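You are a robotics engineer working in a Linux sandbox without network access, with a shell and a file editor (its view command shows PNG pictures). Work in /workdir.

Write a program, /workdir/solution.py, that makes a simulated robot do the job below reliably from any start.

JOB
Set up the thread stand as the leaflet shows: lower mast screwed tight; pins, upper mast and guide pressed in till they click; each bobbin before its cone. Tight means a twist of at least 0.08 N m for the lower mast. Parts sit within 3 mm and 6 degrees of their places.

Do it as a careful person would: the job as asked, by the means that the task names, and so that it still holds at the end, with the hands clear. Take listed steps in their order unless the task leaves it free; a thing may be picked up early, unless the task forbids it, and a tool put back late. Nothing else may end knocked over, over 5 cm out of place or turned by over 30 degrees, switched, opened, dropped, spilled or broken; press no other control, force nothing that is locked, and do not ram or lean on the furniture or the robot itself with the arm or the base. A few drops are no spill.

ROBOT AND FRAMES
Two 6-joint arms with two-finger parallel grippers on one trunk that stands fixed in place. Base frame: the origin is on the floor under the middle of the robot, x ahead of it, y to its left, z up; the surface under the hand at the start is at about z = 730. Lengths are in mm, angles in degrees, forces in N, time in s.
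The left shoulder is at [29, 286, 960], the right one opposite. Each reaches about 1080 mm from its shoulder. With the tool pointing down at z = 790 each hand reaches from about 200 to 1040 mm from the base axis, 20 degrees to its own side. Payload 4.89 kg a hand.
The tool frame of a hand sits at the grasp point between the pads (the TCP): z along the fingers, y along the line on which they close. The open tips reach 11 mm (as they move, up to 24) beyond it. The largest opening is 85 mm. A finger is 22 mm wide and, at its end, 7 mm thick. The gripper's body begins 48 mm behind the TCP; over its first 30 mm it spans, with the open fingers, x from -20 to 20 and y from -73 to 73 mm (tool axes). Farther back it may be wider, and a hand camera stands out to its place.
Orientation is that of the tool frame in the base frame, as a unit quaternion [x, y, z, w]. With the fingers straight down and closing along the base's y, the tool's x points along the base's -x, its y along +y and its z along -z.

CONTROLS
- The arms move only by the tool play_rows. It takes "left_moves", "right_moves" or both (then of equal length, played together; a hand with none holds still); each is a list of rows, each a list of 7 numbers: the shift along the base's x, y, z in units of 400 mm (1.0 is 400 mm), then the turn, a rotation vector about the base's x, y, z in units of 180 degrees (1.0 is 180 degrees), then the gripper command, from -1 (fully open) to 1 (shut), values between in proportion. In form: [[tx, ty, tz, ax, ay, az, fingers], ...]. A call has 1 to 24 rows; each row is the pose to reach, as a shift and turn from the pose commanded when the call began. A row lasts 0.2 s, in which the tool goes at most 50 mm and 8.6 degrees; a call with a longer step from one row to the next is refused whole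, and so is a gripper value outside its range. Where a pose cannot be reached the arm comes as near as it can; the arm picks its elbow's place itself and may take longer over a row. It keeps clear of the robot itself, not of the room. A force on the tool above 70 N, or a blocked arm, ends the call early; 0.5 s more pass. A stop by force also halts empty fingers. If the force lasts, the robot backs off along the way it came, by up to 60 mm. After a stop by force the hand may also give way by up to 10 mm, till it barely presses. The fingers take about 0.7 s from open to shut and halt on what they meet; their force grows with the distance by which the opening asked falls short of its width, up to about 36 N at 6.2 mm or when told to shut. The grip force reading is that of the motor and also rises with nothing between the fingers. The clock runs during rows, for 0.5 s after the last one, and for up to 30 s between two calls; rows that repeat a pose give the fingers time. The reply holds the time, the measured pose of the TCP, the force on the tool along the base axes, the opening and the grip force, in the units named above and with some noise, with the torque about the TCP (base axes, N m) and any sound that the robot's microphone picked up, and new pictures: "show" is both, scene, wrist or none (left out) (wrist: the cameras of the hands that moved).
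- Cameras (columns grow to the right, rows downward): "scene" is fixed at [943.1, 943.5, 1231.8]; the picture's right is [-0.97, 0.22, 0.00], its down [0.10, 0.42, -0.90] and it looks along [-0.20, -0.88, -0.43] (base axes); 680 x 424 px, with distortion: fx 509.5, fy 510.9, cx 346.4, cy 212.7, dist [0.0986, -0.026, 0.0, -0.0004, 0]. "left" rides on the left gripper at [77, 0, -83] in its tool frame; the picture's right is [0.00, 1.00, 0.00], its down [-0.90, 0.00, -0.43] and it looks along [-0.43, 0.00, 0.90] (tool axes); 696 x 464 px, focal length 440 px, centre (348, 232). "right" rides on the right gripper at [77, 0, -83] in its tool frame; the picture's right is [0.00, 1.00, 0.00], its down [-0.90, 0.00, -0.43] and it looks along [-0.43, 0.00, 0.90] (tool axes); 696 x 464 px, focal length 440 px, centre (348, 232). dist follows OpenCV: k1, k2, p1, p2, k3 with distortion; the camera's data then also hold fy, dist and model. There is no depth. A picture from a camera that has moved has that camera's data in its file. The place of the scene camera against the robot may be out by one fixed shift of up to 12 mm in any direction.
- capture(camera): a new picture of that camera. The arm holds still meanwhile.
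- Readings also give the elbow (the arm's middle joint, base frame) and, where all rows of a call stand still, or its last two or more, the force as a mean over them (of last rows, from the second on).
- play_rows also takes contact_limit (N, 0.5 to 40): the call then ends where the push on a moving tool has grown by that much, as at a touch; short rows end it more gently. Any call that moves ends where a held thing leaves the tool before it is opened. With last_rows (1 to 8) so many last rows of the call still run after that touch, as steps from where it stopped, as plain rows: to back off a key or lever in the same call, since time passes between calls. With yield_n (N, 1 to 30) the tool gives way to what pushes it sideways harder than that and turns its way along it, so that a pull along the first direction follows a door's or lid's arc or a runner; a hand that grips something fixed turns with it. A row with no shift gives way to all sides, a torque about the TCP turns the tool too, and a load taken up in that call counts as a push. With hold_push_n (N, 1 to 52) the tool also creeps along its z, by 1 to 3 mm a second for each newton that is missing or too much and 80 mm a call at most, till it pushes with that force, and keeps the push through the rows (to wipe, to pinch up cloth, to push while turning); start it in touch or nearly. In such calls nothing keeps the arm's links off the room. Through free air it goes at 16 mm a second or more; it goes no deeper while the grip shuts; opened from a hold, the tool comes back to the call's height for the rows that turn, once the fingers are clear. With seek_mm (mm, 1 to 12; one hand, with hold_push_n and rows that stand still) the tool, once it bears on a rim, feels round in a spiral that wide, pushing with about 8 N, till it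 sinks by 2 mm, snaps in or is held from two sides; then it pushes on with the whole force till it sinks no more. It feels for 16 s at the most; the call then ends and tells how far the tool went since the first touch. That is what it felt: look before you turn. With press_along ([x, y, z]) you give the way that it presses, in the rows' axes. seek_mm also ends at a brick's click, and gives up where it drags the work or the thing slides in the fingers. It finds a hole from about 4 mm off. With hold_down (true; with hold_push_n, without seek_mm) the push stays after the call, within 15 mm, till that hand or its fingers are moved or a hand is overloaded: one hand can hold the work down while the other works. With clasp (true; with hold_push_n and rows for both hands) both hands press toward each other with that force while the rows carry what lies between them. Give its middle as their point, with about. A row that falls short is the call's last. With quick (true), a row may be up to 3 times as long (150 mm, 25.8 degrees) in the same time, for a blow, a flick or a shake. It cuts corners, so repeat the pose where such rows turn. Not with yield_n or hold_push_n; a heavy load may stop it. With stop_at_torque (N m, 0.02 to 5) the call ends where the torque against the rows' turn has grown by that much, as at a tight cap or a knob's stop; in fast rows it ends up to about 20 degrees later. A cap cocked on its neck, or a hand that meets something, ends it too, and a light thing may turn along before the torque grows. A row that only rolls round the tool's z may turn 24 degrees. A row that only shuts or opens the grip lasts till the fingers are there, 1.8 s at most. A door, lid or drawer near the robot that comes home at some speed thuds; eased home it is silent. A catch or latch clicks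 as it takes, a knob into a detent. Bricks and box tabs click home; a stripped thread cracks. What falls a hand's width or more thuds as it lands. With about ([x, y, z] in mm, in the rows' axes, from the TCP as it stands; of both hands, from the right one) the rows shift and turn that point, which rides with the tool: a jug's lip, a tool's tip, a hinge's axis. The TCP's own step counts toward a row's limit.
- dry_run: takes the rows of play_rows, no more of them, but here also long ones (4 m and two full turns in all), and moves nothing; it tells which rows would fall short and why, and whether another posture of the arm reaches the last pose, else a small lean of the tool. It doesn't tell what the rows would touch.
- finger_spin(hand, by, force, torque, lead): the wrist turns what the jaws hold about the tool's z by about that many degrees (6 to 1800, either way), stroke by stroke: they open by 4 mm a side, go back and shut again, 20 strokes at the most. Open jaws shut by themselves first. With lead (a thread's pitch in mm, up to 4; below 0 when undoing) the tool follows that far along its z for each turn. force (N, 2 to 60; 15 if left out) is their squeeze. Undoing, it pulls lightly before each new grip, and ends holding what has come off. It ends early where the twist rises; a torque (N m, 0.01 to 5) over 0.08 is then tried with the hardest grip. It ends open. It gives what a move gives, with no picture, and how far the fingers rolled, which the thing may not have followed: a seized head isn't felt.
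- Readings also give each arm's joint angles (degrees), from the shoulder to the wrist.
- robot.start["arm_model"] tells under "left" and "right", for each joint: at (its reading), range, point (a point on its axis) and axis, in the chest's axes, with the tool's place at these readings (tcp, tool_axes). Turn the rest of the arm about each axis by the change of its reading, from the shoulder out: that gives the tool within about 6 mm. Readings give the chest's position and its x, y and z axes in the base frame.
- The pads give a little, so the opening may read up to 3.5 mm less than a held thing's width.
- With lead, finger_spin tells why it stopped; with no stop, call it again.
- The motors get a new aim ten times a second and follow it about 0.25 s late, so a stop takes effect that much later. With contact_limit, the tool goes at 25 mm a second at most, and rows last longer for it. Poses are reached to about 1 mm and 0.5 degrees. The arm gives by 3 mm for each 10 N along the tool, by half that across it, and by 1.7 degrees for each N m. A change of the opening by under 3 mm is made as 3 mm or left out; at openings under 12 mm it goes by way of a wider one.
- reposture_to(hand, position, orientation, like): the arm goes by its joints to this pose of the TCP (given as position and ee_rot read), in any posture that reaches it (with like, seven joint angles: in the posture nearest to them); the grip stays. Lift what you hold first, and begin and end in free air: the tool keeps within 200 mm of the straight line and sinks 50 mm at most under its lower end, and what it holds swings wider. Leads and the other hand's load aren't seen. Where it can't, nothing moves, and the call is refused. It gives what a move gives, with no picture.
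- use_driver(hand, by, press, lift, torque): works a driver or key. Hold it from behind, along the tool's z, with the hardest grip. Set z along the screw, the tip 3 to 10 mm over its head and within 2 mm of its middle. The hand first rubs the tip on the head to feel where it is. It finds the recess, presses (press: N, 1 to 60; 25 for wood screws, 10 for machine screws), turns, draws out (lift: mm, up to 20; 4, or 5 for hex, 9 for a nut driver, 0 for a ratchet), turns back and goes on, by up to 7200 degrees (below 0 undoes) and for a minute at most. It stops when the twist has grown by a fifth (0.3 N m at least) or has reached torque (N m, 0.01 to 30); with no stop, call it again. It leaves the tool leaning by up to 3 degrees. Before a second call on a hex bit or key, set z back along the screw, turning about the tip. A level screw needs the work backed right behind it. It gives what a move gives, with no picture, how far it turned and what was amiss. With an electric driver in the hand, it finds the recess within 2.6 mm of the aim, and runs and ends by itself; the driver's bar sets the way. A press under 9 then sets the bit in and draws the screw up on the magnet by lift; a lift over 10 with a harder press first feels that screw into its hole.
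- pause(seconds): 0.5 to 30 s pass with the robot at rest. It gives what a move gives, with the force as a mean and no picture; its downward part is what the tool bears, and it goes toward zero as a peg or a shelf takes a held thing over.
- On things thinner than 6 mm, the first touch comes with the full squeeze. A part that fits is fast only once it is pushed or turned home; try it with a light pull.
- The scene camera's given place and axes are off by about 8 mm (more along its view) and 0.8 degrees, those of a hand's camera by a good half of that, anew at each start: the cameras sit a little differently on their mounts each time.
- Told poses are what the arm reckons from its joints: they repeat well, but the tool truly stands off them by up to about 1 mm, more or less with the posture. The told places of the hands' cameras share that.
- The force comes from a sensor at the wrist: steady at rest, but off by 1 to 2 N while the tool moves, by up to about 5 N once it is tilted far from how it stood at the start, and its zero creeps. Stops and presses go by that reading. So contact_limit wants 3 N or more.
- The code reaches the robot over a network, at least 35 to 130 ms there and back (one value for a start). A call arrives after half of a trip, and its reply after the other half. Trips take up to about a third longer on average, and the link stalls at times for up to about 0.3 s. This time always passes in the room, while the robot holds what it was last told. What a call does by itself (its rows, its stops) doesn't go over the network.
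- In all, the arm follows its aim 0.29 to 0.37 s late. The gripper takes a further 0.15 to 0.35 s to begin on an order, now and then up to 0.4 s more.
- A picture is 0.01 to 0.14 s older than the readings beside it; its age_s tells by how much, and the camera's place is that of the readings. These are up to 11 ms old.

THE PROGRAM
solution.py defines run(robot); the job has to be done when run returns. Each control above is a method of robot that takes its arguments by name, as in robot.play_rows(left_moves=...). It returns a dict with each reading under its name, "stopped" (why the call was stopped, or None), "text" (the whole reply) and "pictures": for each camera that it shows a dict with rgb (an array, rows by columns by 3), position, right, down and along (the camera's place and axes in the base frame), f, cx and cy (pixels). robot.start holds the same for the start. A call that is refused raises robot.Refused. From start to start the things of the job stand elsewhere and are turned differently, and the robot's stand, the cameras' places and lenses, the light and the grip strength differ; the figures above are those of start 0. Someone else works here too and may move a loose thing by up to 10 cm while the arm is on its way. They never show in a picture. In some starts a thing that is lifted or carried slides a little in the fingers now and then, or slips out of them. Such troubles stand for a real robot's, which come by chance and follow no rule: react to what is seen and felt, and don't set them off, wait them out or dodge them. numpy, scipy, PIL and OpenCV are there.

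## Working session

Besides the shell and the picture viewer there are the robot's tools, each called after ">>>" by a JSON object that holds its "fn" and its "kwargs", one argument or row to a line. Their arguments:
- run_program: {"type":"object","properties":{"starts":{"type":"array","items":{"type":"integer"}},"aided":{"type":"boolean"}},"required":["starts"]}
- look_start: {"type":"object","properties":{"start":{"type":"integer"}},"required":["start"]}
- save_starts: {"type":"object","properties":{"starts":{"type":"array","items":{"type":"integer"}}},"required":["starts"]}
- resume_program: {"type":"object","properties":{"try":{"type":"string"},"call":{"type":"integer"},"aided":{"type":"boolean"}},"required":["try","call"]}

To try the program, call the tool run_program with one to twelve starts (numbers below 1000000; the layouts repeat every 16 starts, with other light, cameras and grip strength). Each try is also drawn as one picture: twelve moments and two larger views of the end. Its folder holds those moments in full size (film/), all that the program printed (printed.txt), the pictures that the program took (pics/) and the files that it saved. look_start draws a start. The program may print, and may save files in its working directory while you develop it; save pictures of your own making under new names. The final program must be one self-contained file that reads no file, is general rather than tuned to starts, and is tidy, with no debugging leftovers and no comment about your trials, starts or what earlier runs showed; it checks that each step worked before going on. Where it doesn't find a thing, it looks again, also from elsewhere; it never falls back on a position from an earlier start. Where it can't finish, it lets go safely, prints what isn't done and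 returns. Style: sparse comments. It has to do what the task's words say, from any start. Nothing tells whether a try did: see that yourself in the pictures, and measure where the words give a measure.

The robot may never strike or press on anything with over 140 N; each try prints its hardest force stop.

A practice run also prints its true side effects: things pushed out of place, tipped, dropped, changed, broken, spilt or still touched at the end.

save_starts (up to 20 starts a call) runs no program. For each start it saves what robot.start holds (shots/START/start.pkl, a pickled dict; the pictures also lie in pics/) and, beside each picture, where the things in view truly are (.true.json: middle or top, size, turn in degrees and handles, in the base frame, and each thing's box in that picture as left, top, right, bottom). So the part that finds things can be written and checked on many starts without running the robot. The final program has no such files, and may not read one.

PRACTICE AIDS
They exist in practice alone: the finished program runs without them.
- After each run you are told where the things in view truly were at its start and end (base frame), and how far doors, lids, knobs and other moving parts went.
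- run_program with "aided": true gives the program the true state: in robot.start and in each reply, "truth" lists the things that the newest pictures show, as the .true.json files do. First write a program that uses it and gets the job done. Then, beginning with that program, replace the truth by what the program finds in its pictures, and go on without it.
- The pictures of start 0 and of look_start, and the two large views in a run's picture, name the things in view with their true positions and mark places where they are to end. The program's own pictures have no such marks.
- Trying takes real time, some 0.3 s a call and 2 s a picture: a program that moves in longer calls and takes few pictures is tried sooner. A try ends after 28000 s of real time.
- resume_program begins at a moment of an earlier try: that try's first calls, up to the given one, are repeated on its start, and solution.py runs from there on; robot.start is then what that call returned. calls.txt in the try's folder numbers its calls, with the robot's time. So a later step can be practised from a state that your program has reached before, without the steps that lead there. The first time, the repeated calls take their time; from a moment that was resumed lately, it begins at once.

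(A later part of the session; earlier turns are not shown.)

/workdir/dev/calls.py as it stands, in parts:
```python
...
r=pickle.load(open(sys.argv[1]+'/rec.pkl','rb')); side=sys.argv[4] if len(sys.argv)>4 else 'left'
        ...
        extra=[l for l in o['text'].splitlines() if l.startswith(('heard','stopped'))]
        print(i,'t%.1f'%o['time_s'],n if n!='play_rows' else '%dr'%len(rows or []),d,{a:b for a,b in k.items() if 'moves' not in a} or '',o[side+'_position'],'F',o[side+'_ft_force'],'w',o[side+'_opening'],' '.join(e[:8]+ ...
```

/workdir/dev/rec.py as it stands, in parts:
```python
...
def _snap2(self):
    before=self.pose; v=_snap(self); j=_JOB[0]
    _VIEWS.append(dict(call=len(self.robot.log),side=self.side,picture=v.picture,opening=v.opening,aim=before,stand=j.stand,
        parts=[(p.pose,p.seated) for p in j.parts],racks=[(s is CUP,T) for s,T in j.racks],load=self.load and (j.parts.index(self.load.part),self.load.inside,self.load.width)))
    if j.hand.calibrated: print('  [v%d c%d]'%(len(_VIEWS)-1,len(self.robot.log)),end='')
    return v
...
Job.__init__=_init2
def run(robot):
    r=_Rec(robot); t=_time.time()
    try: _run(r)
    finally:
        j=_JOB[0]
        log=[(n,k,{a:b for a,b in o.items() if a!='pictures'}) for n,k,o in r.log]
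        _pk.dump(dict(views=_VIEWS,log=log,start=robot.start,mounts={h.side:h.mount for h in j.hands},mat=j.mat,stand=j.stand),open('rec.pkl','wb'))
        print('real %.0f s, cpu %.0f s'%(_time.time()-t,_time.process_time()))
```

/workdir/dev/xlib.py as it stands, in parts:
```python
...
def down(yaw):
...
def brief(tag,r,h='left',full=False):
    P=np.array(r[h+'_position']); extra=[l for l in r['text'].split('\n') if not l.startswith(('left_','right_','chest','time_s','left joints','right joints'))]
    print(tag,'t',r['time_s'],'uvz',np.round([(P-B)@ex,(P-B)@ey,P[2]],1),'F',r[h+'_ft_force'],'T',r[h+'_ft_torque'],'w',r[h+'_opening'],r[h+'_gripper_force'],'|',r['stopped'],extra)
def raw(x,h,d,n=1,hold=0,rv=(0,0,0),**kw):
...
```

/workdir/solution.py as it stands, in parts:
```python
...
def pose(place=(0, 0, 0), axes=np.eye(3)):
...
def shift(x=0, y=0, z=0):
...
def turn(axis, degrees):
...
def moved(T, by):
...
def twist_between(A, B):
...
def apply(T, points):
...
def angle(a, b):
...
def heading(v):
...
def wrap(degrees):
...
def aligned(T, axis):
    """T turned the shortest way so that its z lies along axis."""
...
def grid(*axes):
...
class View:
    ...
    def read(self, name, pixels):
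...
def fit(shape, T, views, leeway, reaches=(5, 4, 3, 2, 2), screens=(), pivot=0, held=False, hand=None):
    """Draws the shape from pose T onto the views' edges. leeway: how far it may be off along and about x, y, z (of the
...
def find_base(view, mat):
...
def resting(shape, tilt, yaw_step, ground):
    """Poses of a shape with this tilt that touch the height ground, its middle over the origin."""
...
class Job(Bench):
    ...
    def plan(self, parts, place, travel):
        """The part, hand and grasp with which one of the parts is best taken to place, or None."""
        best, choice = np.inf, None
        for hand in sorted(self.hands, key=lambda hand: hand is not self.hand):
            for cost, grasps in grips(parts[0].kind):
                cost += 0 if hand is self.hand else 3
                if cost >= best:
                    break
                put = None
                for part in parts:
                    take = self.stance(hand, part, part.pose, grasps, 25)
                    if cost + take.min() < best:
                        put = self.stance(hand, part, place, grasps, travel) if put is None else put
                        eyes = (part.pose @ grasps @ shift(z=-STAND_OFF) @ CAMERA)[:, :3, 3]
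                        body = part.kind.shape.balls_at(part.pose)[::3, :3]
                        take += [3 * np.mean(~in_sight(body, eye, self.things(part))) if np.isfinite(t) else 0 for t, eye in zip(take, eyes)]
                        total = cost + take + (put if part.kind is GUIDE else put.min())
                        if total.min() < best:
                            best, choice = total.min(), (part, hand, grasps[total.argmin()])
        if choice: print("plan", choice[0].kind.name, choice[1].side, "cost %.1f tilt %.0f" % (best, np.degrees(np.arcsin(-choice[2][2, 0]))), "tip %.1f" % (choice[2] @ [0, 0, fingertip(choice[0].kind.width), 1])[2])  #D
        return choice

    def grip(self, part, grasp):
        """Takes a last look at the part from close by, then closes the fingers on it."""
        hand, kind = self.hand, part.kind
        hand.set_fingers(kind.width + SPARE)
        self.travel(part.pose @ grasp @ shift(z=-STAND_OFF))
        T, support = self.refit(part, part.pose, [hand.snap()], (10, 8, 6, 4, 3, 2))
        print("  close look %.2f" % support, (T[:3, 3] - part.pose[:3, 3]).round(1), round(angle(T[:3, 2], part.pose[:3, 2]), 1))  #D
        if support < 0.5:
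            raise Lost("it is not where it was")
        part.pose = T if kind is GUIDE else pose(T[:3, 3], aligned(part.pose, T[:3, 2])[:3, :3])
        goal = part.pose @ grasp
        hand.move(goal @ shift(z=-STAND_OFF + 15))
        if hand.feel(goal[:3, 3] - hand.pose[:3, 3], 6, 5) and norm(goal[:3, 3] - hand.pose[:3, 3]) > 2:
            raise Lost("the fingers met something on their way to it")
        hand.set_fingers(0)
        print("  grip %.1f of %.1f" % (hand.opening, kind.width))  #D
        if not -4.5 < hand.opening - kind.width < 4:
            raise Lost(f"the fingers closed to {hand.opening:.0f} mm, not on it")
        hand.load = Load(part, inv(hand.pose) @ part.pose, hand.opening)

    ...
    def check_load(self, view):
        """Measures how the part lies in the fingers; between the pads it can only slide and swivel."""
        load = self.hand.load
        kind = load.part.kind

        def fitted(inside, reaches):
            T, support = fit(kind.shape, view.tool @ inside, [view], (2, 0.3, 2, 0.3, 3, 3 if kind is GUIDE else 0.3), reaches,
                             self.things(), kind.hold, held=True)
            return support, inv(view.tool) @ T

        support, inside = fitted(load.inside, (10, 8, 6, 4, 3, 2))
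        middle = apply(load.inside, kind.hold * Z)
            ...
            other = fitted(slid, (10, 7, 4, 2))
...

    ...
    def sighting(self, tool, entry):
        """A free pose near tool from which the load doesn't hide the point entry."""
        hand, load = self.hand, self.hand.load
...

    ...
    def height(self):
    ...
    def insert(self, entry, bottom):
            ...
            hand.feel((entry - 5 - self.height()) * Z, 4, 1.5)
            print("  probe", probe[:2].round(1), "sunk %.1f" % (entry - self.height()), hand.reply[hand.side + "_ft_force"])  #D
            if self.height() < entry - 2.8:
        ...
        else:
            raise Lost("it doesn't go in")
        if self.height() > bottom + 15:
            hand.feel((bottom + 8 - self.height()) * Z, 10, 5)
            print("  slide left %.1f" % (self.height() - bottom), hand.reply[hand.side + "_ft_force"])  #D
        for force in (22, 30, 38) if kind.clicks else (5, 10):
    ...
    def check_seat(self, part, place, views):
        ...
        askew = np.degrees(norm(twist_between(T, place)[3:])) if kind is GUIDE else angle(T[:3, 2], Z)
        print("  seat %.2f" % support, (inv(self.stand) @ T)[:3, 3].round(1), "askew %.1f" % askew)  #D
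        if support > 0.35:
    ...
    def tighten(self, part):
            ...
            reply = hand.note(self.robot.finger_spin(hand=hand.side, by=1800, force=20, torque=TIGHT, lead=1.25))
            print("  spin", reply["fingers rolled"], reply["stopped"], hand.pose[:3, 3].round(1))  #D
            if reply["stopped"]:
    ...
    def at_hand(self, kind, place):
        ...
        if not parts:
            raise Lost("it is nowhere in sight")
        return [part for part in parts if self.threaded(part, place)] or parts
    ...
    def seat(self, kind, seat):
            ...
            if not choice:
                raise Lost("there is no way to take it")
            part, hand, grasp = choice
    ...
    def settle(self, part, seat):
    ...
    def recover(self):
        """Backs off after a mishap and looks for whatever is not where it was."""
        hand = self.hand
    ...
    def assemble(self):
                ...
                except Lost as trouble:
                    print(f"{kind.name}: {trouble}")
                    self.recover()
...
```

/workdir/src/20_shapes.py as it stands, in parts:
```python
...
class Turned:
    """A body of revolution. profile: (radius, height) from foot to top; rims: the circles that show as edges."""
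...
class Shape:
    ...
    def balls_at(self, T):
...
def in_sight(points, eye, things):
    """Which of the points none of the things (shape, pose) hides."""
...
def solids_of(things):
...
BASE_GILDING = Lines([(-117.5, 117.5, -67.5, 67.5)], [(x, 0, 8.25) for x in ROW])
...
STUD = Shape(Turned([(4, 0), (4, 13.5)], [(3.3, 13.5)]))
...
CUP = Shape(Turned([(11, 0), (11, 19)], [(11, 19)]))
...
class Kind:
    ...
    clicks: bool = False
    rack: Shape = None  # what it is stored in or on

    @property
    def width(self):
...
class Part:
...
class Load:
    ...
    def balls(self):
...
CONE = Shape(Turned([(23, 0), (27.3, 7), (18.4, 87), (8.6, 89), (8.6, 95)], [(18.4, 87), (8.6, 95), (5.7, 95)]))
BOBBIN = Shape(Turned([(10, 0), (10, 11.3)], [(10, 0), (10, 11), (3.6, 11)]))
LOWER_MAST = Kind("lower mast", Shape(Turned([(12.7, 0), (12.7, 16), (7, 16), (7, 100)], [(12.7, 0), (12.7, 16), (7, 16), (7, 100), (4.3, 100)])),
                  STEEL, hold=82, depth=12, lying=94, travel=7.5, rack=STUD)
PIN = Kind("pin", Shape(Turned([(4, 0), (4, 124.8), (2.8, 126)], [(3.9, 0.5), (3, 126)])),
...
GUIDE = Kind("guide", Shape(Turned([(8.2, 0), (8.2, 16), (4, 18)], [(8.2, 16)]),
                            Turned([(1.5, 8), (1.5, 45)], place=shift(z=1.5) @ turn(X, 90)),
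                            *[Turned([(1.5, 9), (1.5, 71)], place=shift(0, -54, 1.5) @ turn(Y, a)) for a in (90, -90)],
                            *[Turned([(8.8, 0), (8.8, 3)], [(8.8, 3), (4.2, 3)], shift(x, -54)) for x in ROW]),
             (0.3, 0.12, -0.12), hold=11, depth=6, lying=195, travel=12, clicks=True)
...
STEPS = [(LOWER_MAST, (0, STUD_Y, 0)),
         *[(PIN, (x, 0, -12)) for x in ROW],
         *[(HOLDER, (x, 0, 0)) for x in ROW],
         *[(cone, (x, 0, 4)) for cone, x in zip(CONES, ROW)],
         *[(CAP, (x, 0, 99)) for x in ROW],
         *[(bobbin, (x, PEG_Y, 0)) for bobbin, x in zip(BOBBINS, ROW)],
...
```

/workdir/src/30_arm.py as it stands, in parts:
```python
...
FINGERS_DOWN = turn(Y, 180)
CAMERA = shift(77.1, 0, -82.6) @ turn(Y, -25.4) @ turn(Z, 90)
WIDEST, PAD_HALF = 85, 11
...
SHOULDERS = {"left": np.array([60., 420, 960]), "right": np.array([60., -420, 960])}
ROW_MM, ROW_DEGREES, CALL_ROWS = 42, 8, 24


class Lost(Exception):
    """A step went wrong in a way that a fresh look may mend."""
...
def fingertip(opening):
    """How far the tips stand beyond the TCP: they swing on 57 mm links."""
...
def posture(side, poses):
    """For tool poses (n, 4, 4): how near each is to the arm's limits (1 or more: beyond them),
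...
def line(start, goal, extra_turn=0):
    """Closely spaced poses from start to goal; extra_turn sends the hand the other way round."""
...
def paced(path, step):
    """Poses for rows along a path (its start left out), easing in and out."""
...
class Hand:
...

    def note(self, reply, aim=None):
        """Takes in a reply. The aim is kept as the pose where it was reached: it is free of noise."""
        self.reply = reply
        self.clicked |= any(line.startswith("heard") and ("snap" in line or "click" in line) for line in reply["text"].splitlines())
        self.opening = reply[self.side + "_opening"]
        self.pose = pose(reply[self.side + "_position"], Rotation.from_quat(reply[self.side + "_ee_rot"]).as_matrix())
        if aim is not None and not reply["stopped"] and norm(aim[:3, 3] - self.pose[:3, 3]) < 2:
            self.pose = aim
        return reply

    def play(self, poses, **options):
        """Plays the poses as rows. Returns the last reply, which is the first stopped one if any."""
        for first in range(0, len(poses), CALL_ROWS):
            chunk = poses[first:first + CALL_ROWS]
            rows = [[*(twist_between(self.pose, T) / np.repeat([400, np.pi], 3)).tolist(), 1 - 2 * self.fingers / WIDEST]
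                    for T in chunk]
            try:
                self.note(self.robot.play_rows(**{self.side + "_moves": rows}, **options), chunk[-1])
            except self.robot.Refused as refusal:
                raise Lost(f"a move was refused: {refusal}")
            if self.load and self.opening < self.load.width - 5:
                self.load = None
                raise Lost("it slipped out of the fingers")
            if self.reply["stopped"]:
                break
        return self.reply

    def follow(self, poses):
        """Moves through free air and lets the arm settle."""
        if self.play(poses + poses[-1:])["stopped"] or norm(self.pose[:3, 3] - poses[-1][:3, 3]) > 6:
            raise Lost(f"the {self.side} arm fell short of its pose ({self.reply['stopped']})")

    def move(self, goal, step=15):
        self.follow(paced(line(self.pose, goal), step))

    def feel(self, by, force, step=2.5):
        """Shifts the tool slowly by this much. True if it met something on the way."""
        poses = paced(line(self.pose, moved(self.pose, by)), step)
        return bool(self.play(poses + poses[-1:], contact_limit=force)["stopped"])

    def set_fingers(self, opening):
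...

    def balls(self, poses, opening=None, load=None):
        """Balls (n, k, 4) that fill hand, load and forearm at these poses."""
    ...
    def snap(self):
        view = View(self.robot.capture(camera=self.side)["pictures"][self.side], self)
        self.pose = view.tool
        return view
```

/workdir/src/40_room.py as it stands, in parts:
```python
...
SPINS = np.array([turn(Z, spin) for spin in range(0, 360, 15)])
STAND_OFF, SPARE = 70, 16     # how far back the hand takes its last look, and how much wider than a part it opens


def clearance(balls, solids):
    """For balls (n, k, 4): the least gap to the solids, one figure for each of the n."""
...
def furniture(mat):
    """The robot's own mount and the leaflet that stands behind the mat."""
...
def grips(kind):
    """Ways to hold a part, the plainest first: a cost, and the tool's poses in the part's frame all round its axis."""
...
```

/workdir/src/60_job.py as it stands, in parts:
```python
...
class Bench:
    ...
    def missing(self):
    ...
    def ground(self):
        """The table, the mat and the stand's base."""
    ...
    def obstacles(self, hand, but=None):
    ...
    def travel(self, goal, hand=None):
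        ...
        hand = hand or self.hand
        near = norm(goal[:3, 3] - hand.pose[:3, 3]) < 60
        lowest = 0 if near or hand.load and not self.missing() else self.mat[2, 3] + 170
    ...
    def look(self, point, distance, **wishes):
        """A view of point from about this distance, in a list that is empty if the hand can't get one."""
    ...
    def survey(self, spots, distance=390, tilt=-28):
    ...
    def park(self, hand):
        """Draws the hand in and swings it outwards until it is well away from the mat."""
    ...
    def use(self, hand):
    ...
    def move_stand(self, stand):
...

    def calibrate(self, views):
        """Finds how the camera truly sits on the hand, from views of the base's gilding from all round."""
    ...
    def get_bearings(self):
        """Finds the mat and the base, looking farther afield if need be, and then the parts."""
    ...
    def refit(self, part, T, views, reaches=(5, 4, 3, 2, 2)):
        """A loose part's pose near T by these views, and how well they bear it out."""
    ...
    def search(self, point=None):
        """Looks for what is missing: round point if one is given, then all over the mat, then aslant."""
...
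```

```bash
cd /workdir
python3 - <<'EOF'
s=open('src/20_shapes.py').read()
s=s.replace("BOBBIN = Shape(Turned([(10, 0), (10, 11.3)], [(10, 0), (10, 11), (3.6, 11)]))","BOBBIN = Shape(Turned([(9.75, 0), (9.75, 11.2)], [(9.75, 1), (9.75, 10.9), (4, 10.9)]))")
s=s.replace("lying=94, travel=7.5","lying=94, travel=13.5")
s=s.replace("""    rack: Shape = None  # what it is stored in or on
""","""    rack: Shape = None  # what it is stored in or on
    thread: float = 0   # how much of the travel is made by screwing
""").replace("travel=13.5, rack=STUD","travel=13.5, rack=STUD, thread=4")
open('src/20_shapes.py','w').write(s)

s=open('src/30_arm.py').read()
i=s.index('    def note(self'); k=s.index('    def balls(self, poses')
s=s[:i]+'''    def note(self, reply, aim=None):
        """Takes in a reply. pose is where the tool is; aim is where it is told to be, and lies beyond in a push."""
        self.reply = reply
        self.clicked |= any(line.startswith("heard") and ("snap" in line or "click" in line) for line in reply["text"].splitlines())
        self.opening = reply[self.side + "_opening"]
        self.pose = pose(reply[self.side + "_position"], Rotation.from_quat(reply[self.side + "_ee_rot"]).as_matrix())
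        self.aim = self.pose if aim is None or reply["stopped"] else aim
        return reply

    def play(self, poses, **options):
        """Plays the poses as rows. Returns why they were stopped, or None."""
        for first in range(0, len(poses), CALL_ROWS):
            chunk = poses[first:first + CALL_ROWS]
            rows = [[*(twist_between(self.aim, T) / np.repeat([400, np.pi], 3)).tolist(), 1 - 2 * self.fingers / WIDEST] for T in chunk]
            try:
                self.note(self.robot.play_rows(**{self.side + "_moves": rows}, **options), None if "hold_push_n" in options else chunk[-1])
            except self.robot.Refused as refusal:
                raise Lost(f"a move was refused: {refusal}")
            if self.load and self.opening < self.load.width - 5:
                self.load = None
                raise Lost("it slipped out of the fingers")
            if self.reply["stopped"]:
                break
        return self.reply["stopped"]

    def follow(self, poses):
        """Moves through free air and lets the arm settle."""
        stopped = self.play(poses + poses[-1:])
        if stopped or norm(self.pose[:3, 3] - poses[-1][:3, 3]) > 6:
            raise Lost(f"the {self.side} arm fell short of its pose ({stopped})")

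    def move(self, goal, step=15):
        self.follow(paced(line(self.aim, goal), step))

    def feel(self, by, force, step=2.5):
        """Shifts the aim slowly by this much. True if the tool met something on the way."""
        poses = paced(line(self.aim, moved(self.aim, by)), step)
        return bool(self.play(poses + poses[-1:], contact_limit=force))

    def push_down(self, way, force):
        """Lowers the tool by way and on, so that it pushes with this force on what stops it there or before."""
        self.feel((self.pose[2, 3] - self.aim[2, 3] - way - GIVE * force - 1) * Z, force, 1.5 if way < 20 else 5)

    def relax(self):
        if norm(self.aim[:3, 3] - self.pose[:3, 3]) > 2:
            self.play([moved(self.aim, self.pose[:3, 3] - self.aim[:3, 3])])

    def set_fingers(self, opening):
        self.fingers = float(min(opening, WIDEST))
        if opening:
            self.load = None
        self.play([self.aim])

    def back_off(self):
        self.relax()
        if self.fingers < 1 < self.opening:
            self.set_fingers(self.opening + SPARE)
        self.move(self.aim @ shift(z=-STAND_OFF), 12)

    def load_pose(self):
        return self.pose @ self.load.inside

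'''+s[k:]
s=s.replace("        self.pose = view.tool\n","        self.pose = self.aim = view.tool\n")
s=s.replace("ROW_MM, ROW_DEGREES, CALL_ROWS = 42, 8, 24\n","""ROW_MM, ROW_DEGREES, CALL_ROWS = 42, 8, 24
GIVE = 0.53                   # mm for each newton
STAND_OFF, SPARE = 70, 16     # how far back the hand takes its last look, and how much wider than a part it opens
""")
open('src/30_arm.py','w').write(s)

s=open('src/40_room.py').read()
s=s.replace("STAND_OFF, SPARE = 70, 16     # how far back the hand takes its last look, and how much wider than a part it opens\n","")
s=s.replace("hand.pose","hand.aim")
open('src/40_room.py','w').write(s)

s=open('src/60_job.py').read()
s=s.replace('''    def calibrate(self, views):''','''    def check_stand(self, view):
        """Refines the stand's pose by a view. False if the view doesn't show it there."""
        screens = self.things() + ([(self.hand.load.part.kind.shape, view.tool @ self.hand.load.inside)] if self.hand.load else [])
        stand, support = fit(BASE_GILDING, self.stand, [view], (1.5, 1.5, 0.3, 0.02, 0.02, 0.3), (8, 6, 4, 3, 2), screens)
        print("  stand %.2f" % support, (stand[:3, 3] - self.stand[:3, 3]).round(1), end="")  #D
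        if support > 0.6:
            self.move_stand(stand)
        return support > 0.6

    def find_stand(self):
        """Finds the stand anew, from high above."""
        for view in self.survey([apply(inv(self.mat), self.stand[:3, 3])[:2]], 450):
            stand, support = find_base(view, self.mat)
            if support > 0.4:
                yaw = wrap(2 * (heading(stand[:3, 0]) - heading(self.stand[:3, 0]))) / 2
                self.move_stand(pose([*stand[:2, 3], self.stand[2, 3]], (turn(Z, yaw) @ self.stand)[:3, :3]))
                self.check_stand(view)

    def calibrate(self, views):''')
open('src/60_job.py','w').write(s)
EOF
cat > src/70_job.py <<'EOF'
# ---------------------------------------------------------------- handling a part

class Handler(Bench):
    """Takes parts up and puts them down."""

    def stance(self, hand, part, place, grasps, rise):
        return stance(hand, part.kind, place, grasps, rise, self.ground(), self.obstacles(hand, part))

    def plan(self, parts, place, travel):
        """The part, hand and grasp with which one of the parts is best taken to place, or None."""
        best, choice = np.inf, None
        for hand in sorted(self.hands, key=lambda hand: hand is not self.hand):
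            for cost, grasps in grips(parts[0].kind):
                cost += 0 if hand is self.hand else 3
                if cost >= best:
                    break
                put = None
                for part in parts:
                    take = self.stance(hand, part, part.pose, grasps, 25)
                    if cost + take.min() < best:
                        put = self.stance(hand, part, place, grasps, travel) if put is None else put
                        eyes = (part.pose @ grasps @ shift(z=-STAND_OFF) @ CAMERA)[:, :3, 3]
                        body = part.kind.shape.balls_at(part.pose)[::3, :3]
                        take += [3 * np.mean(~in_sight(body, eye, self.things(part))) if np.isfinite(t) else 0 for t, eye in zip(take, eyes)]
                        total = cost + take + (put if part.kind is GUIDE else put.min())
                        if total.min() < best:
                            best, choice = total.min(), (part, hand, grasps[total.argmin()])
        if choice: print("plan", choice[0].kind.name, choice[1].side, "cost %.1f tilt %.0f" % (best, np.degrees(np.arcsin(-choice[2][2, 0]))), "tip %.1f" % (choice[2] @ [0, 0, fingertip(choice[0].kind.width), 1])[2], end="")  #D
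        return choice

    def grip(self, part, grasp):
        """Takes a last look at the part from close by, then closes the fingers on it."""
        hand, kind = self.hand, part.kind
        hand.set_fingers(kind.width + SPARE)
        self.travel(part.pose @ grasp @ shift(z=-STAND_OFF))
        T, support = self.refit(part, part.pose, [hand.snap()], (10, 8, 6, 4, 3, 2))
        print(" close %.2f" % support, (T[:3, 3] - part.pose[:3, 3]).round(1), round(angle(T[:3, 2], part.pose[:3, 2]), 1), end="")  #D
        if support < 0.55:
            raise Lost("it is not where it was")
        part.pose = T if kind is GUIDE else pose(T[:3, 3], aligned(part.pose, T[:3, 2])[:3, :3])
        goal = part.pose @ grasp
        hand.move(goal @ shift(z=-STAND_OFF + 15))
        hand.feel(goal[:3, 3] - hand.pose[:3, 3], 6, 5)
        if norm(goal[:3, 3] - hand.pose[:3, 3]) > 2.5:
            raise Lost("the fingers met something on their way to it")
        hand.set_fingers(0)
        print(" grip %.1f/%.1f %.0fN" % (hand.opening, kind.width, hand.reply[hand.side + "_gripper_force"]))  #D
        if not -4.5 < hand.opening - kind.width < 4:
            raise Lost(f"the fingers closed to {hand.opening:.0f} mm, not on it")

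    def take(self, part, hand, grasp):
        self.use(hand)
        self.grip(part, grasp)
        hand.load = Load(part, inv(hand.pose) @ part.pose, hand.opening)
        up = part.pose[:3, 2] if part.kind.rack and part.pose[2, 2] > 0.9 else Z
        part.pose = None
        if hand.feel(30 * up, 9, 5):
            hand.load = None
            raise Lost("it is stuck")

    def check_load(self, view):
        """Measures how the part lies in the fingers; between the pads it can only slide and swivel."""
        load = self.hand.load
        kind, screens = load.part.kind, self.things()

        def fitted(inside, leeway, reaches):
            leeway = (leeway, 0.3, leeway, 0.3, leeway, 0.3)
            T, support = fit(kind.shape, view.tool @ inside, [view], leeway, reaches, screens, kind.hold, held=True)
            return support, inv(view.tool) @ T

        support, inside = fitted(load.inside, 0.6, (4, 3, 2, 2))
        null = support  #D
        if support < 0.72:
            middle = apply(load.inside, kind.hold * Z)
            slides = [shift(*middle + [x, 0, z]) @ turn(Y, swivel) @ shift(*-middle) @ load.inside
                      for x, z, swivel in grid((-6, 0, 6), (-5, 0, 5, 10), (-10, -4, 0, 4, 10))]
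            slid = max((fitted(slide, 3, (10, 7, 4, 2)) for slide in slides), key=lambda found: found[0])
            slid = fitted(slid[1], 2, (4, 3, 2, 2))
            if slid[0] > support + 0.15:
                support, inside = slid
        d = twist_between(load.inside @ shift(z=kind.hold), inside @ shift(z=kind.hold)); print(" hand %.2f %.2f" % (null, support), d[:3].round(1), np.degrees(d[4]).round(1), "SLID" * (null != support), end="")  #D
        if support > 0.4:
            load.inside = inside

    def tool_at(self, place, travel):
        """The best pose of the tool for putting its load at place, or None."""
        hand, load = self.hand, self.hand.load
        grasps = (SPINS[:1] if load.part.kind is GUIDE else SPINS) @ inv(load.inside)
        cost = self.stance(hand, load.part, place, grasps, travel)
        cost += abs(posture(hand.side, place @ grasps)[1] - posture(hand.side, hand.pose[None])[1]) / 200
        return place @ grasps[cost.argmin()] if np.isfinite(cost.min()) else None

    def sighting(self, tool, entry):
        """A free pose near tool from which the load doesn't hide the point entry."""
        hand, load = self.hand, self.hand.load
        shifts = grid(range(-40, 41, 20), range(-40, 41, 20), (0, 25, 50))
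        poses = np.array([moved(tool, s) for s in shifts[np.argsort(norm(shifts, axis=1))]])
        gaps = clearance(hand.balls(poses, load=load.balls()), self.ground() + self.obstacles(hand))
        ring = entry + 7 * SPINS[::3, :3, 0]
        for T in poses[(gaps > min(gaps[0] - 0.5, 10)) & (posture(hand.side, poses)[0] < 0.95)]:
            x, y, z = apply(inv(T @ CAMERA), ring).T
            things = [(load.part.kind.shape, T @ load.inside)] + [t for t in self.things() if norm(t[1][:2, 3] - entry[:2]) > 5]
            if np.all((abs(x / z) < 0.6) & (y / z > -0.45) & (y / z < 0.1) & in_sight(ring, (T @ CAMERA)[:3, 3], things)):
                return T
        return tool

    def carry(self, place, travel):
        """Brings the load close above place and measures it there. Returns the view."""
        hand = self.hand
        for _ in range(3):
            tool = self.tool_at(place, travel)
            if tool is None:
                raise Lost("it can't be put there with this grip")
            self.travel(self.sighting(moved(tool, (travel + 10) * Z), place[:3, 3] + travel * Z))
            view = hand.snap()
            self.check_load(view)
            if angle(hand.load_pose()[:3, 2], place[:3, 2]) < 3:
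                break
        return view

    def lower(self, place, travel, short=0):
        """Threads the load onto place and slides it down till it bears. If it bears on the rim, it feels for the hole."""
        hand = self.hand
        entry = place[:3, 3] + travel * Z

        def sunk():
            return entry[2] - hand.load_pose()[2, 3]

        held = hand.load_pose()
        held = place if hand.load.part.kind is GUIDE else aligned(held, place[:3, 2])
        hand.move(pose(entry + max(9, -sunk()) * Z, held[:3, :3]) @ inv(hand.load.inside), 8)
        hand.move(moved(hand.aim, entry + 4 * Z - hand.load_pose()[:3, 3]), 8)
        hand.feel((sunk() - 6) * Z, 4, 2)
        print("  sunk %.1f" % sunk(), hand.reply[hand.side + "_ft_force"], end="")  #D
        if travel and sunk() < 3:
            why = hand.play([hand.aim] * 2, hold_push_n=7, seek_mm=5, press_along=[0, 0, -1])
            print("  SEEK %.1f" % sunk(), (hand.load_pose()[:3, 3] - entry).round(1), hand.reply["time_s"], why, end="")  #D
            if sunk() < 3:
                raise Lost("it doesn't go in")
        if travel - sunk() > 20:
            hand.feel((sunk() - travel + 8) * Z, 10, 5)
        if not hand.load.part.kind.clicks or short:
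            hand.push_down(max(travel - sunk() - short, 0) + 1, 4)
        print("  left %.1f" % (travel - sunk()), hand.reply[hand.side + "_ft_force"], end="")  #D
        return travel - sunk()

    def let_go(self):
        self.hand.load.part.pose = self.hand.load_pose()
        self.hand.back_off()

    def rests(self, kind, near):
        """Free places to put a part down for a while, with the travel into each: upright ones first."""
        solids = furniture(self.mat) + solids_of(self.things()) + self.ground()[2:]
        spots = apply(self.mat, grid(range(-360, 361, 60), range(-110, 111, 55), [0]))
        spots = spots[np.argsort(norm(spots - near, axis=1))]
        spots = spots[clearance(np.c_[spots, 0 * spots[:, 0] + 30][:, None], solids) > 25]
        stands = [moved(aligned(self.mat, Z), spot - self.mat[:3, 3]) for spot in spots[::2][:6]]
        if kind.rack:
            taken = [part.pose[:3, 3] for part in self.parts if part.pose is not None]
            stands = [T for shape, T in self.racks if shape is kind.rack and norm(np.reshape(taken, (-1, 3)) - T[:3, 3], axis=1).min(initial=99) > 10]
        for T in stands:
            for yaw in (0, 90, 180, 270) if kind is GUIDE else (0,):
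                yield T @ turn(Z, yaw), kind.rack.top if kind.rack else 0
        for spot in spots[::3][:3]:
            for T in resting(kind.shape, kind.lying, 90, 0):
                T = moved(T, spot)
                if clearance(kind.shape.balls_at(T)[None], solids)[0] > 15:
                    yield T, 0

    def put_down(self, place, travel):
        self.carry(place, travel)
        self.lower(place, travel, short=0.1)
        self.let_go()

    def get_rid(self):
        """Puts the load down at the first free place that this grip allows."""
        for place, travel in self.rests(self.hand.load.part.kind, self.hand.pose[:3, 3]):
            if self.tool_at(place, travel) is not None:
                return self.put_down(place, travel)
        raise Lost("there is nowhere to put it down")

    def fetch(self, parts, place):
        """Takes up one of the parts so that it can go to place, if need be by way of a rest and a new grip."""
        kind = parts[0].kind
        if choice := self.plan(parts, place, kind.travel):
            return self.take(*choice)
        for rest, travel in self.rests(kind, (parts[0].pose[:3, 3] + place[:3, 3]) / 2):
            if self.plan([Part(kind, rest)], place, kind.travel) and (choice := self.plan(parts, rest, travel)):
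                self.take(*choice)
                self.put_down(rest, travel)
                break
        if not (choice := self.plan(parts, place, kind.travel)):
            raise Lost("there is no way to take it")
        self.take(*choice)


# ---------------------------------------------------------------- the job

TIGHT = 0.16    # N m
TRIES = 7


class Job(Handler):
    def loose(self, kind):
        return [part for part in self.parts if part.kind is kind and part.pose is not None and not part.seated]

    def shows(self, part, place, views):
        """Do the views show the part at place?"""
        T, support = fit(part.kind.shape, place, views, (0.5, 0.5, 0.7, 0.4, 0.4, 1), (5, 4, 3, 2), self.things(part))
        print(" seat %.2f" % support, (inv(place) @ T)[:3, 3].round(1), end="")  #D
        askew = np.degrees(norm(twist_between(place, T)[3:]))
        return support > 0.55 and norm(T[:3, 3] - place[:3, 3]) < 2.5 and askew < 4

    def insert(self, seat):
        """Puts the load in its seat and lets go. True if it is home."""
        hand, kind = self.hand, self.hand.load.part.kind
        if not self.check_stand(self.carry(self.stand @ seat, kind.travel)):
            self.find_stand()
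            raise Lost("the stand is not where it was")
        hand.clicked = False
        left = self.lower(self.stand @ seat, kind.travel, kind.thread)
        if kind.clicks and not hand.clicked:
            hand.push_down(left, 22)
            left = (inv(self.stand @ seat) @ hand.load_pose())[2, 3]
            print("  push left %.1f" % left, hand.clicked, hand.reply[hand.side + "_ft_force"], end="")  #D
        if left > kind.thread + 4 and not hand.clicked:
            raise Lost(f"it sticks {left:.0f} mm above its seat")
        self.let_go()
        return hand.clicked or not (kind.clicks or kind.thread)

    def from_above(self, part, height, opening):
        """The best pose of the tool in the part's frame with the fingers straight down and their tips at this height."""
        tools = SPINS @ shift(z=height) @ FINGERS_DOWN @ shift(z=-fingertip(opening))
        strain, roll, _ = posture(self.hand.side, part.pose @ tools)
        gap = clearance(self.hand.balls(part.pose @ tools, opening + SPARE), self.obstacles(self.hand, part))
        return tools[np.argmin(abs(roll) / 100 + strain + np.maximum(15 - gap, 0))]

    def tighten(self, part):
        """Grips the lower mast from straight above and screws it down. True once the twist is there."""
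        hand = self.hand
        self.grip(part, self.from_above(part, part.kind.hold - part.kind.depth, part.kind.width))
        hand.play(paced(line(hand.aim, hand.aim @ turn(Z, 120)), 10), hold_push_n=5)
        for _ in range(3):
            reply = hand.note(self.robot.finger_spin(hand=hand.side, by=1800, force=20, torque=TIGHT, lead=1.25))
            print("  spin", reply["fingers rolled"], reply["stopped"], hand.pose[:3, 3].round(1))  #D
            if reply["stopped"]:
                break
        hand.set_fingers(part.kind.width + SPARE)
        hand.back_off()
        return "torque" in (reply["stopped"] or "")

    def press(self, part):
        """Presses on the part's top with a shut finger's tip. True once it clicks."""
        hand = self.hand
        tool = part.pose @ self.from_above(part, part.kind.shape.top + 12, 0) @ shift(y=3)
        hand.set_fingers(0)
        self.travel(tool)
        hand.clicked = False
        for force in (28, 38):
            if not hand.clicked:
                hand.push_down(hand.pose[2, 3] - tool[2, 3] + 12, force)
                print("  PRESS", force, hand.clicked, hand.reply[hand.side + "_ft_force"], (hand.pose[2, 3] - tool[2, 3]).round(1), end="")  #D
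        hand.back_off()
        hand.set_fingers(WIDEST)
        return hand.clicked

    def do_step(self, kind, seat):
        """One try at a step, going on from wherever the last one ended."""
        if not (self.hand.load or self.loose(kind)):
            self.search()
        part = next((part for part in self.loose(kind) if norm(part.pose[:3, 3] - (self.stand @ seat)[:3, 3]) < 5), None)
        home = not (kind.clicks or kind.thread)
        if part is None:
            if not (self.hand.load or self.loose(kind)):
                raise Lost("it is nowhere in sight")
            if not self.hand.load:
                self.fetch(self.loose(kind), self.stand @ seat)
            part = self.hand.load.part
            home = self.insert(seat)
        part.pose = place = self.stand @ seat
        if not home:
            part.pose = moved(place, kind.thread * Z)
            home = self.tighten(part) if kind.thread else self.press(part)
            part.pose = place
        if not (self.shows(part, place, [self.hand.snap()]) or self.shows(part, place, self.look_at(kind, place))):
            part.pose = None
            raise Lost("it is not seen in its seat")
        if not home:
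            raise Lost("it isn't tight" if kind.thread else "it hasn't clicked")
        part.seated = True
        print("  OK t %.0f" % self.hand.reply["time_s"])  #D

    def look_at(self, kind, place):
        front = heading(self.stand[:3, 1])
        return [view for yaw in (-50, 50) for view in self.look(apply(place, kind.shape.middle), 260, yaw=front + yaw, tilt=10)]

    def recover(self, kind, seat, regrip):
        """Backs off after a mishap and looks for whatever is not where it was."""
        hand, place = self.hand, self.stand @ seat
        point = hand.pose[:3, 3] * [1, 1, 0] + self.mat[2, 3] * Z
        at_seat = norm(point[:2] - place[:2, 3]) < 40
        if hand.load:
            hand.relax()
            hand.feel(max(place[2, 3] + kind.travel + 10 - hand.load_pose()[2, 3] if at_seat else 0, 10) * Z, 12, 5)
            if regrip:
                self.get_rid()
            return
        hand.back_off()
        hand.set_fingers(WIDEST)
        for part in self.missing():
            if part.kind is kind and at_seat and self.shows(part, place, [hand.snap()]):
                part.pose = place
                return
        self.search(point)

    def assemble(self):
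        """Takes the steps in their order, leaving out those that build on a failed one. Returns what isn't done."""
        undone, blocked = [], set()
        for kind, seat in STEPS:
            for attempt in range(0 if seat[:2] in blocked else TRIES):
                try:
                    if attempt:
                        self.recover(kind, shift(*seat), regrip=attempt % 3 == 0)
                    self.do_step(kind, shift(*seat))
                    break
                except Lost as trouble:
                    print(f"{kind.name}: {trouble}")
            else:
                undone.append(f"{kind.name} at {seat[:2]}")
                blocked.add(seat[:2])
                if self.hand.load:
                    self.get_rid()
        return undone


def run(robot):
    job = Job(robot)
    job.get_bearings()
    print("Not done:", job.assemble())
    job.park(job.hand)
EOF
cat > dev/resume.py <<'EOF'
#!/usr/bin/env python3
"""resume.py RUN STEP [extra tail]: builds solution.py that goes on before step STEP (0-based) of that run; prints the call to resume from"""
import pickle,sys,base64,subprocess
run,step=sys.argv[1],int(sys.argv[2]); r=pickle.load(open('/workdir/runs/'+run+'/rec.pkl','rb'))
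if 'states' in r: st=r['states'][step]
else:
    v=r['views'][int(sys.argv[3])]; sys.argv.pop(3)
    st=dict(call=v['call'],side=v['side'],stand=v['stand'],parts=v['parts'],racks=v['racks'],mat=r['mat'],mounts=r['mounts'],cal={'left':True,'right':False},fingers={'left':v['opening'],'right':85})
    import numpy as np
    seats=[(0,54,0)]+[(x,0,z) for z in (-12,0,4,99) for x in (-80,0,80)]+[(x,-52,0) for x in (-80,0,80)]
    used=set(); parts=list(st['parts'])
    groups=[[0],[1,2,3],[1,2,3],[1,2,3],[4,5,6],[4,5,6],[4,5,6],[7],[8],[9],[10,11,12],[10,11,12],[10,11,12],[13],[14],[15]]
    for s,g in list(zip(seats,groups))[:step]:
        T=np.eye(4); T[:3,3]=s; T=st['stand']@T
        i=min((i for i in g if i not in used),key=lambda i:np.linalg.norm(parts[i][0][:3,3]-T[:3,3])); used.add(i); parts[i]=(T,True)
    st['parts']=parts
open('/tmp/resume_tail.py','w').write('''
import base64 as _b
_ST=_pk.loads(_b.b64decode(%r))
def _bearings(self):
    self.mat,self.stand=_ST['mat'],_ST['stand']; self.racks=[(CUP if c else STUD,T) for c,T in _ST['racks']]
    for p,(T,s) in zip(self.parts,_ST['parts']): p.pose,p.seated=T,s
    for h in self.hands:
        h.mount,h.calibrated,h.fingers=_ST['mounts'][h.side],_ST['cal'][h.side],_ST['fingers'][h.side]
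        if h.side==_ST['side']: self.hand=h
    del STEPS[:%d]
Job.get_bearings=_bearings
_note=Hand.note
def _note2(self,reply,aim=None):
    if self.side+'_opening' not in reply: reply={**_ST['reply'],**{k:v for k,v in reply.items() if k=='pictures'}}
    return _note(self,reply,aim)
Hand.note=_note2
'''%(base64.b64encode(pickle.dumps({**st,'reply':[o for n,k,o in r['log'][:st['call']] if 'left_position' in o][-1]})),step))
subprocess.check_call(['/workdir/dev/build.sh','dev/rec.py','/tmp/resume_tail.py']+sys.argv[3:])
print('resume from call',st['call'])
EOF
chmod +x dev/resume.py
python3 - <<'EOF'
s=open('/workdir/dev/rec.py').read()
s=s.replace("def run(robot):","""_STATES=[]
_do=Job.do_step
def _do2(j,kind,seat):
    if len(_STATES)==sum(p.seated for p in j.parts):
        _STATES.append(dict(call=len(j.robot.log),side=j.hand.side,stand=j.stand,parts=[(p.pose,p.seated) for p in j.parts],racks=[(s is CUP,T) for s,T in j.racks],mat=j.mat,
            mounts={h.side:h.mount for h in j.hands},cal={h.side:h.calibrated for h in j.hands},fingers={h.side:h.fingers for h in j.hands}))
    return _do(j,kind,seat)
Job.do_step=_do2
def run(robot):""").replace("dict(views=_VIEWS,","dict(states=_STATES,views=_VIEWS,").replace("print('  [v%d c%d]'","print(' [v%d c%d]'")
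open('/workdir/dev/rec.py','w').write(s)
EOF
cat > /tmp/off2.py <<'EOF'

# experiment: deliberate misses
_lower=Job.lower
_OFF=iter([(2.5,0),(0,0),(0,-2),(2,1.5),(-2,1)]+[(0,0)]*30)
def _lower2(self,place,travel,short=0):
    o=next(_OFF); print(' OFF',o,'t',self.hand.reply['time_s'],end='')
    return _lower(self,place@shift(*o),travel,short)
Job.lower=_lower2
EOF
dev/resume.py 012_start0 13 79 /tmp/off2.py; sed -n 321,325p runs/012_start0/calls.txt
```

```text
resume from call 323
321 724.3 s play_rows
322 726.7 s play_rows
323 726.7 s capture
324 729.4 s play_rows
325 733.8 s play_rows
```

>>> {"fn": "resume_program", "kwargs": {
  "try": "012_start0",
  "call": 323
}}

```text
start 0: the program crashed; ended at 749 s after 10 calls; force stops 0; side effects: ts bobbin red is still touched; picture: runs/013_start0/film.png
truly, at the start (base frame, mm): stand base middle [725.0, 124.0, 754.0], turned -135.0 degrees; cone holder middle [840.0, 263.0, 759.0], turned -131.0 degrees; red thread cone middle [515.0, -262.0, 786.0], turned -139.0 degrees; spool cap middle [471.0, 97.0, 740.0], turned -7.0 degrees; red wound bobbin middle [866.0, 81.0, 745.0], turned -135.0 degrees; cone holder middle [996.0, 401.0, 759.0], turned 120.0 degrees; cream thread cone middle [857.0, 386.0, 786.0], turned -113.0 degrees; spool cap middle [634.0, 230.0, 749.0], turned -163.0 degrees; cream wound bobbin middle [762.0, -32.0, 745.0], turned -150.0 degrees; cone holder middle [561.0, 136.0, 759.0], turned -40.0 degrees; teal thread cone middle [899.0, 227.0, 786.0], turned 45.0 degrees; spool cap middle [721.0, 288.0, 749.0], turned -56.0 degrees; teal wound bobbin middle [750.0, -78.0, 745.0], turned -18.0 degrees; spool pin middle [1040.0, 240.0, 802.0], turned -135.0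 degrees; spool pin middle [1001.0, 201.0, 802.0], turned -135.0 degrees; spool pin middle [962.0, 162.0, 802.0], turned -135.0 degrees
truly, at the end (base frame, mm): stand base middle [726.0, 124.0, 754.0], turned -135.0 degrees; cone holder middle [669.0, 67.0, 775.0], turned -150.0 degrees; red thread cone middle [783.0, 182.0, 806.0], turned -99.0 degrees; red wound bobbin middle [745.0, 217.0, 811.0], turned 150.0 degrees; cone holder middle [782.0, 181.0, 775.0], turned 108.0 degrees; cream thread cone middle [727.0, 123.0, 806.0], turned -71.0 degrees; spool cap middle [728.0, 122.0, 864.0], turned 168.0 degrees; cream wound bobbin middle [762.0, -32.0, 745.0], turned -150.0 degrees; cone holder middle [726.0, 123.0, 775.0], turned 47.0 degrees; teal thread cone middle [670.0, 67.0, 806.0], turned 14.0 degrees; spool cap middle [781.0, 181.0, 864.0], turned -55.0 degrees; teal wound bobbin middle [750.0, -78.0, 745.0], turned -18.0 degrees; lower mast middle [764.0, 86.0, 805.0], turned -120.0 degrees; thread guide middle [474.0, -155.0, 748.0], turned -155.0 degrees; blue project board middle [743.0, 106.0, 745.0], turned -135.0 degrees; thread stand leaflet middle [933.0, -85.0, 863.0], turned -135.0 degrees
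plan red bobbin left cost 0.9 tilt 10 tip 4.5 [v0 c3] close 0.94 [-0.2 -0.3 -0. ] 0.0 grip 20.0/19.5 35N
 [v1 c10]real 21 s, cpu 3 s
Traceback (most recent call last):
  File "solution.py", line 1401, in run
    try: _run(r)
         ~~~~^^^
  File "solution.py", line 1358, in run
    print("Not done:", job.assemble())
                       ~~~~~~~~~~~~^^
  File "solution.py", line 1343, in assemble
    self.do_step(kind, shift(*seat))
    ~~~~~~~~~~~~^^^^^^^^^^^^^^^^^^^^
  File "solution.py", line 1397, in _do2
    return _do(j,kind,seat)
  File "solution.py", line 1298, in do_step
    home = self.insert(seat)
  File "solution.py", line 1236, in insert
    if not self.check_stand(self.carry(self.stand @ seat, kind.travel)):
                            ~~~~~~~~~~^^^^^^^^^^^^^^^^^^^^^^^^^^^^^^^^
  File "solution.py", line 1135, in carry
    self.check_load(view)
    ~~~~~~~~~~~~~~~^^^^^^
  File "solution.py", line 1100, in check_load
    d = twist_between(load.inside @ shift(z=kind.hold), inside @ shift(z=kind.hold)); print(" hand %.2f %.2f" % (null, support), d[:3].round(1), np.degrees(d[4]).round(1), "SLID" * (null != support), end="")  #D
                                                                                                                                                                            ~~~~~~~^~~~~~~~~~~~~~~~~~~
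TypeError: can't multiply sequence by non-int of type 'numpy.bool'
```

```bash
cd /workdir && sed -i 's/"SLID" \* (null != support)/"SLID" * int(null != support)/' src/70_job.py && dev/resume.py 012_start0 13 79 /tmp/off2.py
```

```text
resume from call 323
```

>>> {"fn": "resume_program", "kwargs": {
  "try": "012_start0",
  "call": 323
}}

```text
start 0: the program ran to its end; ended at 938 s after 94 calls; force stops 0; side effects: none; picture: runs/014_start0/film.png
truly, at the start (base frame, mm): stand base middle [725.0, 124.0, 754.0], turned -135.0 degrees; cone holder middle [840.0, 263.0, 759.0], turned -131.0 degrees; red thread cone middle [515.0, -262.0, 786.0], turned -139.0 degrees; spool cap middle [471.0, 97.0, 740.0], turned -7.0 degrees; red wound bobbin middle [866.0, 81.0, 745.0], turned -135.0 degrees; cone holder middle [996.0, 401.0, 759.0], turned 120.0 degrees; cream thread cone middle [857.0, 386.0, 786.0], turned -113.0 degrees; spool cap middle [634.0, 230.0, 749.0], turned -163.0 degrees; cream wound bobbin middle [762.0, -32.0, 745.0], turned -150.0 degrees; cone holder middle [561.0, 136.0, 759.0], turned -40.0 degrees; teal thread cone middle [899.0, 227.0, 786.0], turned 45.0 degrees; spool cap middle [721.0, 288.0, 749.0], turned -56.0 degrees; teal wound bobbin middle [750.0, -78.0, 745.0], turned -18.0 degrees; spool pin middle [1040.0, 240.0, 802.0], turned -135.0 degrees; spool pin middle [1001.0, 201.0, 802.0], turned -135.0 degrees; spool pin middle [962.0, 162.0, 802.0], turned -135.0 degrees
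truly, at the end (base frame, mm): stand base middle [726.0, 124.0, 754.0], turned -135.0 degrees; cone holder middle [669.0, 67.0, 775.0], turned -150.0 degrees; red thread cone middle [783.0, 182.0, 806.0], turned -99.0 degrees; spool cap middle [670.0, 68.0, 864.0], turned -6.0 degrees; red wound bobbin middle [745.0, 217.0, 761.0], turned 153.0 degrees; cone holder middle [782.0, 181.0, 775.0], turned 108.0 degrees; cream thread cone middle [727.0, 123.0, 806.0], turned -71.0 degrees; spool cap middle [728.0, 122.0, 864.0], turned 168.0 degrees; cream wound bobbin middle [689.0, 160.0, 761.0], turned -74.0 degrees; cone holder middle [726.0, 123.0, 775.0], turned 47.0 degrees; teal thread cone middle [670.0, 67.0, 806.0], turned 14.0 degrees; spool cap middle [781.0, 181.0, 864.0], turned -55.0 degrees; teal wound bobbin middle [633.0, 103.0, 761.0], turned 9.0 degrees; lower mast middle [764.0, 85.0, 805.0], turned -120.0 degrees; upper mast middle [764.0, 86.0, 893.0], turned -104.0 degrees; thread guide middle [745.0, 105.0, 948.0], turned -135.0 degrees
e is now the measured one
  SEEK 14.4 [  1.5   2.2 -14.4] 759.4 stopped in row 2 (left hand): it sank and bears again, or is held from two sides; the commanded pose is now the measured one  left 0.6 [0.4, 0.0, 1.3] [v2 c18] seat 0.90 [-0.  -0.2 -0.1]  OK t 764
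plan cream bobbin left cost 0.9 tilt 10 tip 4.5 [v3 c21] close 0.66 [0.3 0.4 0. ] 0.0 grip 20.4/19.5 35N
 [v4 c28] hand 0.90 0.90 [ 0.2 -0.1 -0.2] -0.2   stand 0.90 [0.2 0.1 0.2] OFF (0, 0) t 788.3  sunk 6.5 [0.2, 0.3, 0.4]  left 0.0 [0.3, 0.2, 1.6] [v5 c35] seat 0.86 [ 0.4 -0.2  0. ]  OK t 800
plan teal bobbin left cost 0.9 tilt 10 tip 4.5 [v6 c38] close 0.93 [ 0.  -0.1  0. ] 0.0 grip 19.6/19.5 36N
 [v7 c44] hand 0.83 0.83 [ 0.  -0.6 -0.1] -0.1   stand 0.99 [-0.1  0.2  0. ] OFF (0, -2) t 821.4  sunk 1.0 [2.5, -1.0, 1.7]  !! 48 stopped in row 2 (left hand): it sank and bears again, or is held from two sides; the commanded pose is now the measured one
  SEEK 15.1 [  1.9  -1.3 -15.1] 830.9 stopped in row 2 (left hand): it sank and bears again, or is held from two sides; the commanded pose is now the measured one  left -0.1 [0.3, -0.1, 1.2] [v8 c52] seat 0.91 [-0.1 -0.1  0.1]  OK t 836
plan upper mast left cost 1.0 tilt 0 tip 80.0 [v9 c55] close 0.87 [-0.4 -0.3 -0. ] 0.4 grip 10.0/10.0 36N
 [v10 c61] hand 0.82 0.82 [ 0.1  0.6 -0. ] 0.3   stand 0.98 [-0.1 -0.1 -0.1] OFF (2, 1.5) t 855.8  sunk 1.6 [0.1, 0.1, 1.4]  !! 65 stopped in row 2 (left hand): it sank and bears again, or is held from two sides; the commanded pose is now the measured one
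  SEEK 20.6 [  0.4   0.6 -20.6] 869.9 stopped in row 2 (left hand): it sank and bears again, or is held from two sides; the commanded pose is now the measured one  left -0.6 [-0.2, 0.2, 1.3]  push left -2.3 True [-2.6, 1.4, 20.6] [v11 c70] seat 0.86 [-0.1 -0.4 -0.2]  OK t 877
plan guide left cost 0.2 tilt 0 tip 5.0 [v12 c73] close 0.67 [-0.2  0.2 -0.2] 0.0 grip 16.0/16.4 35N
 [v13 c80] hand 0.61 0.61 [ 0.1  0.1 -0.2] 0.0   stand 0.99 [-0.2  0.2 -0.1] OFF (-2, 1) t 903.2  sunk 0.0 [-0.1, 0.3, 1.3]  !! 84 stopped in row 2 (left hand): it sank and bears again, or is held from two sides; the commanded pose is now the measured one
  SEEK 10.8 [ -2.4  -0.5 -10.8] 914.6 stopped in row 2 (left hand): it sank and bears again, or is held from two sides; the commanded pose is now the measured one  left 1.2 [-0.4, 0.1, 1.2]  push left 0.9 False [-3.5, 1.0, 1.8]  PRESS 28 True [-2.3, 0.8, 3.6] -11.3 [v14 c93] seat 0.74 [ 0.2 -0.2 -0.1]  OK t 933
Not done: []
real 363 s, cpu 17 s
```

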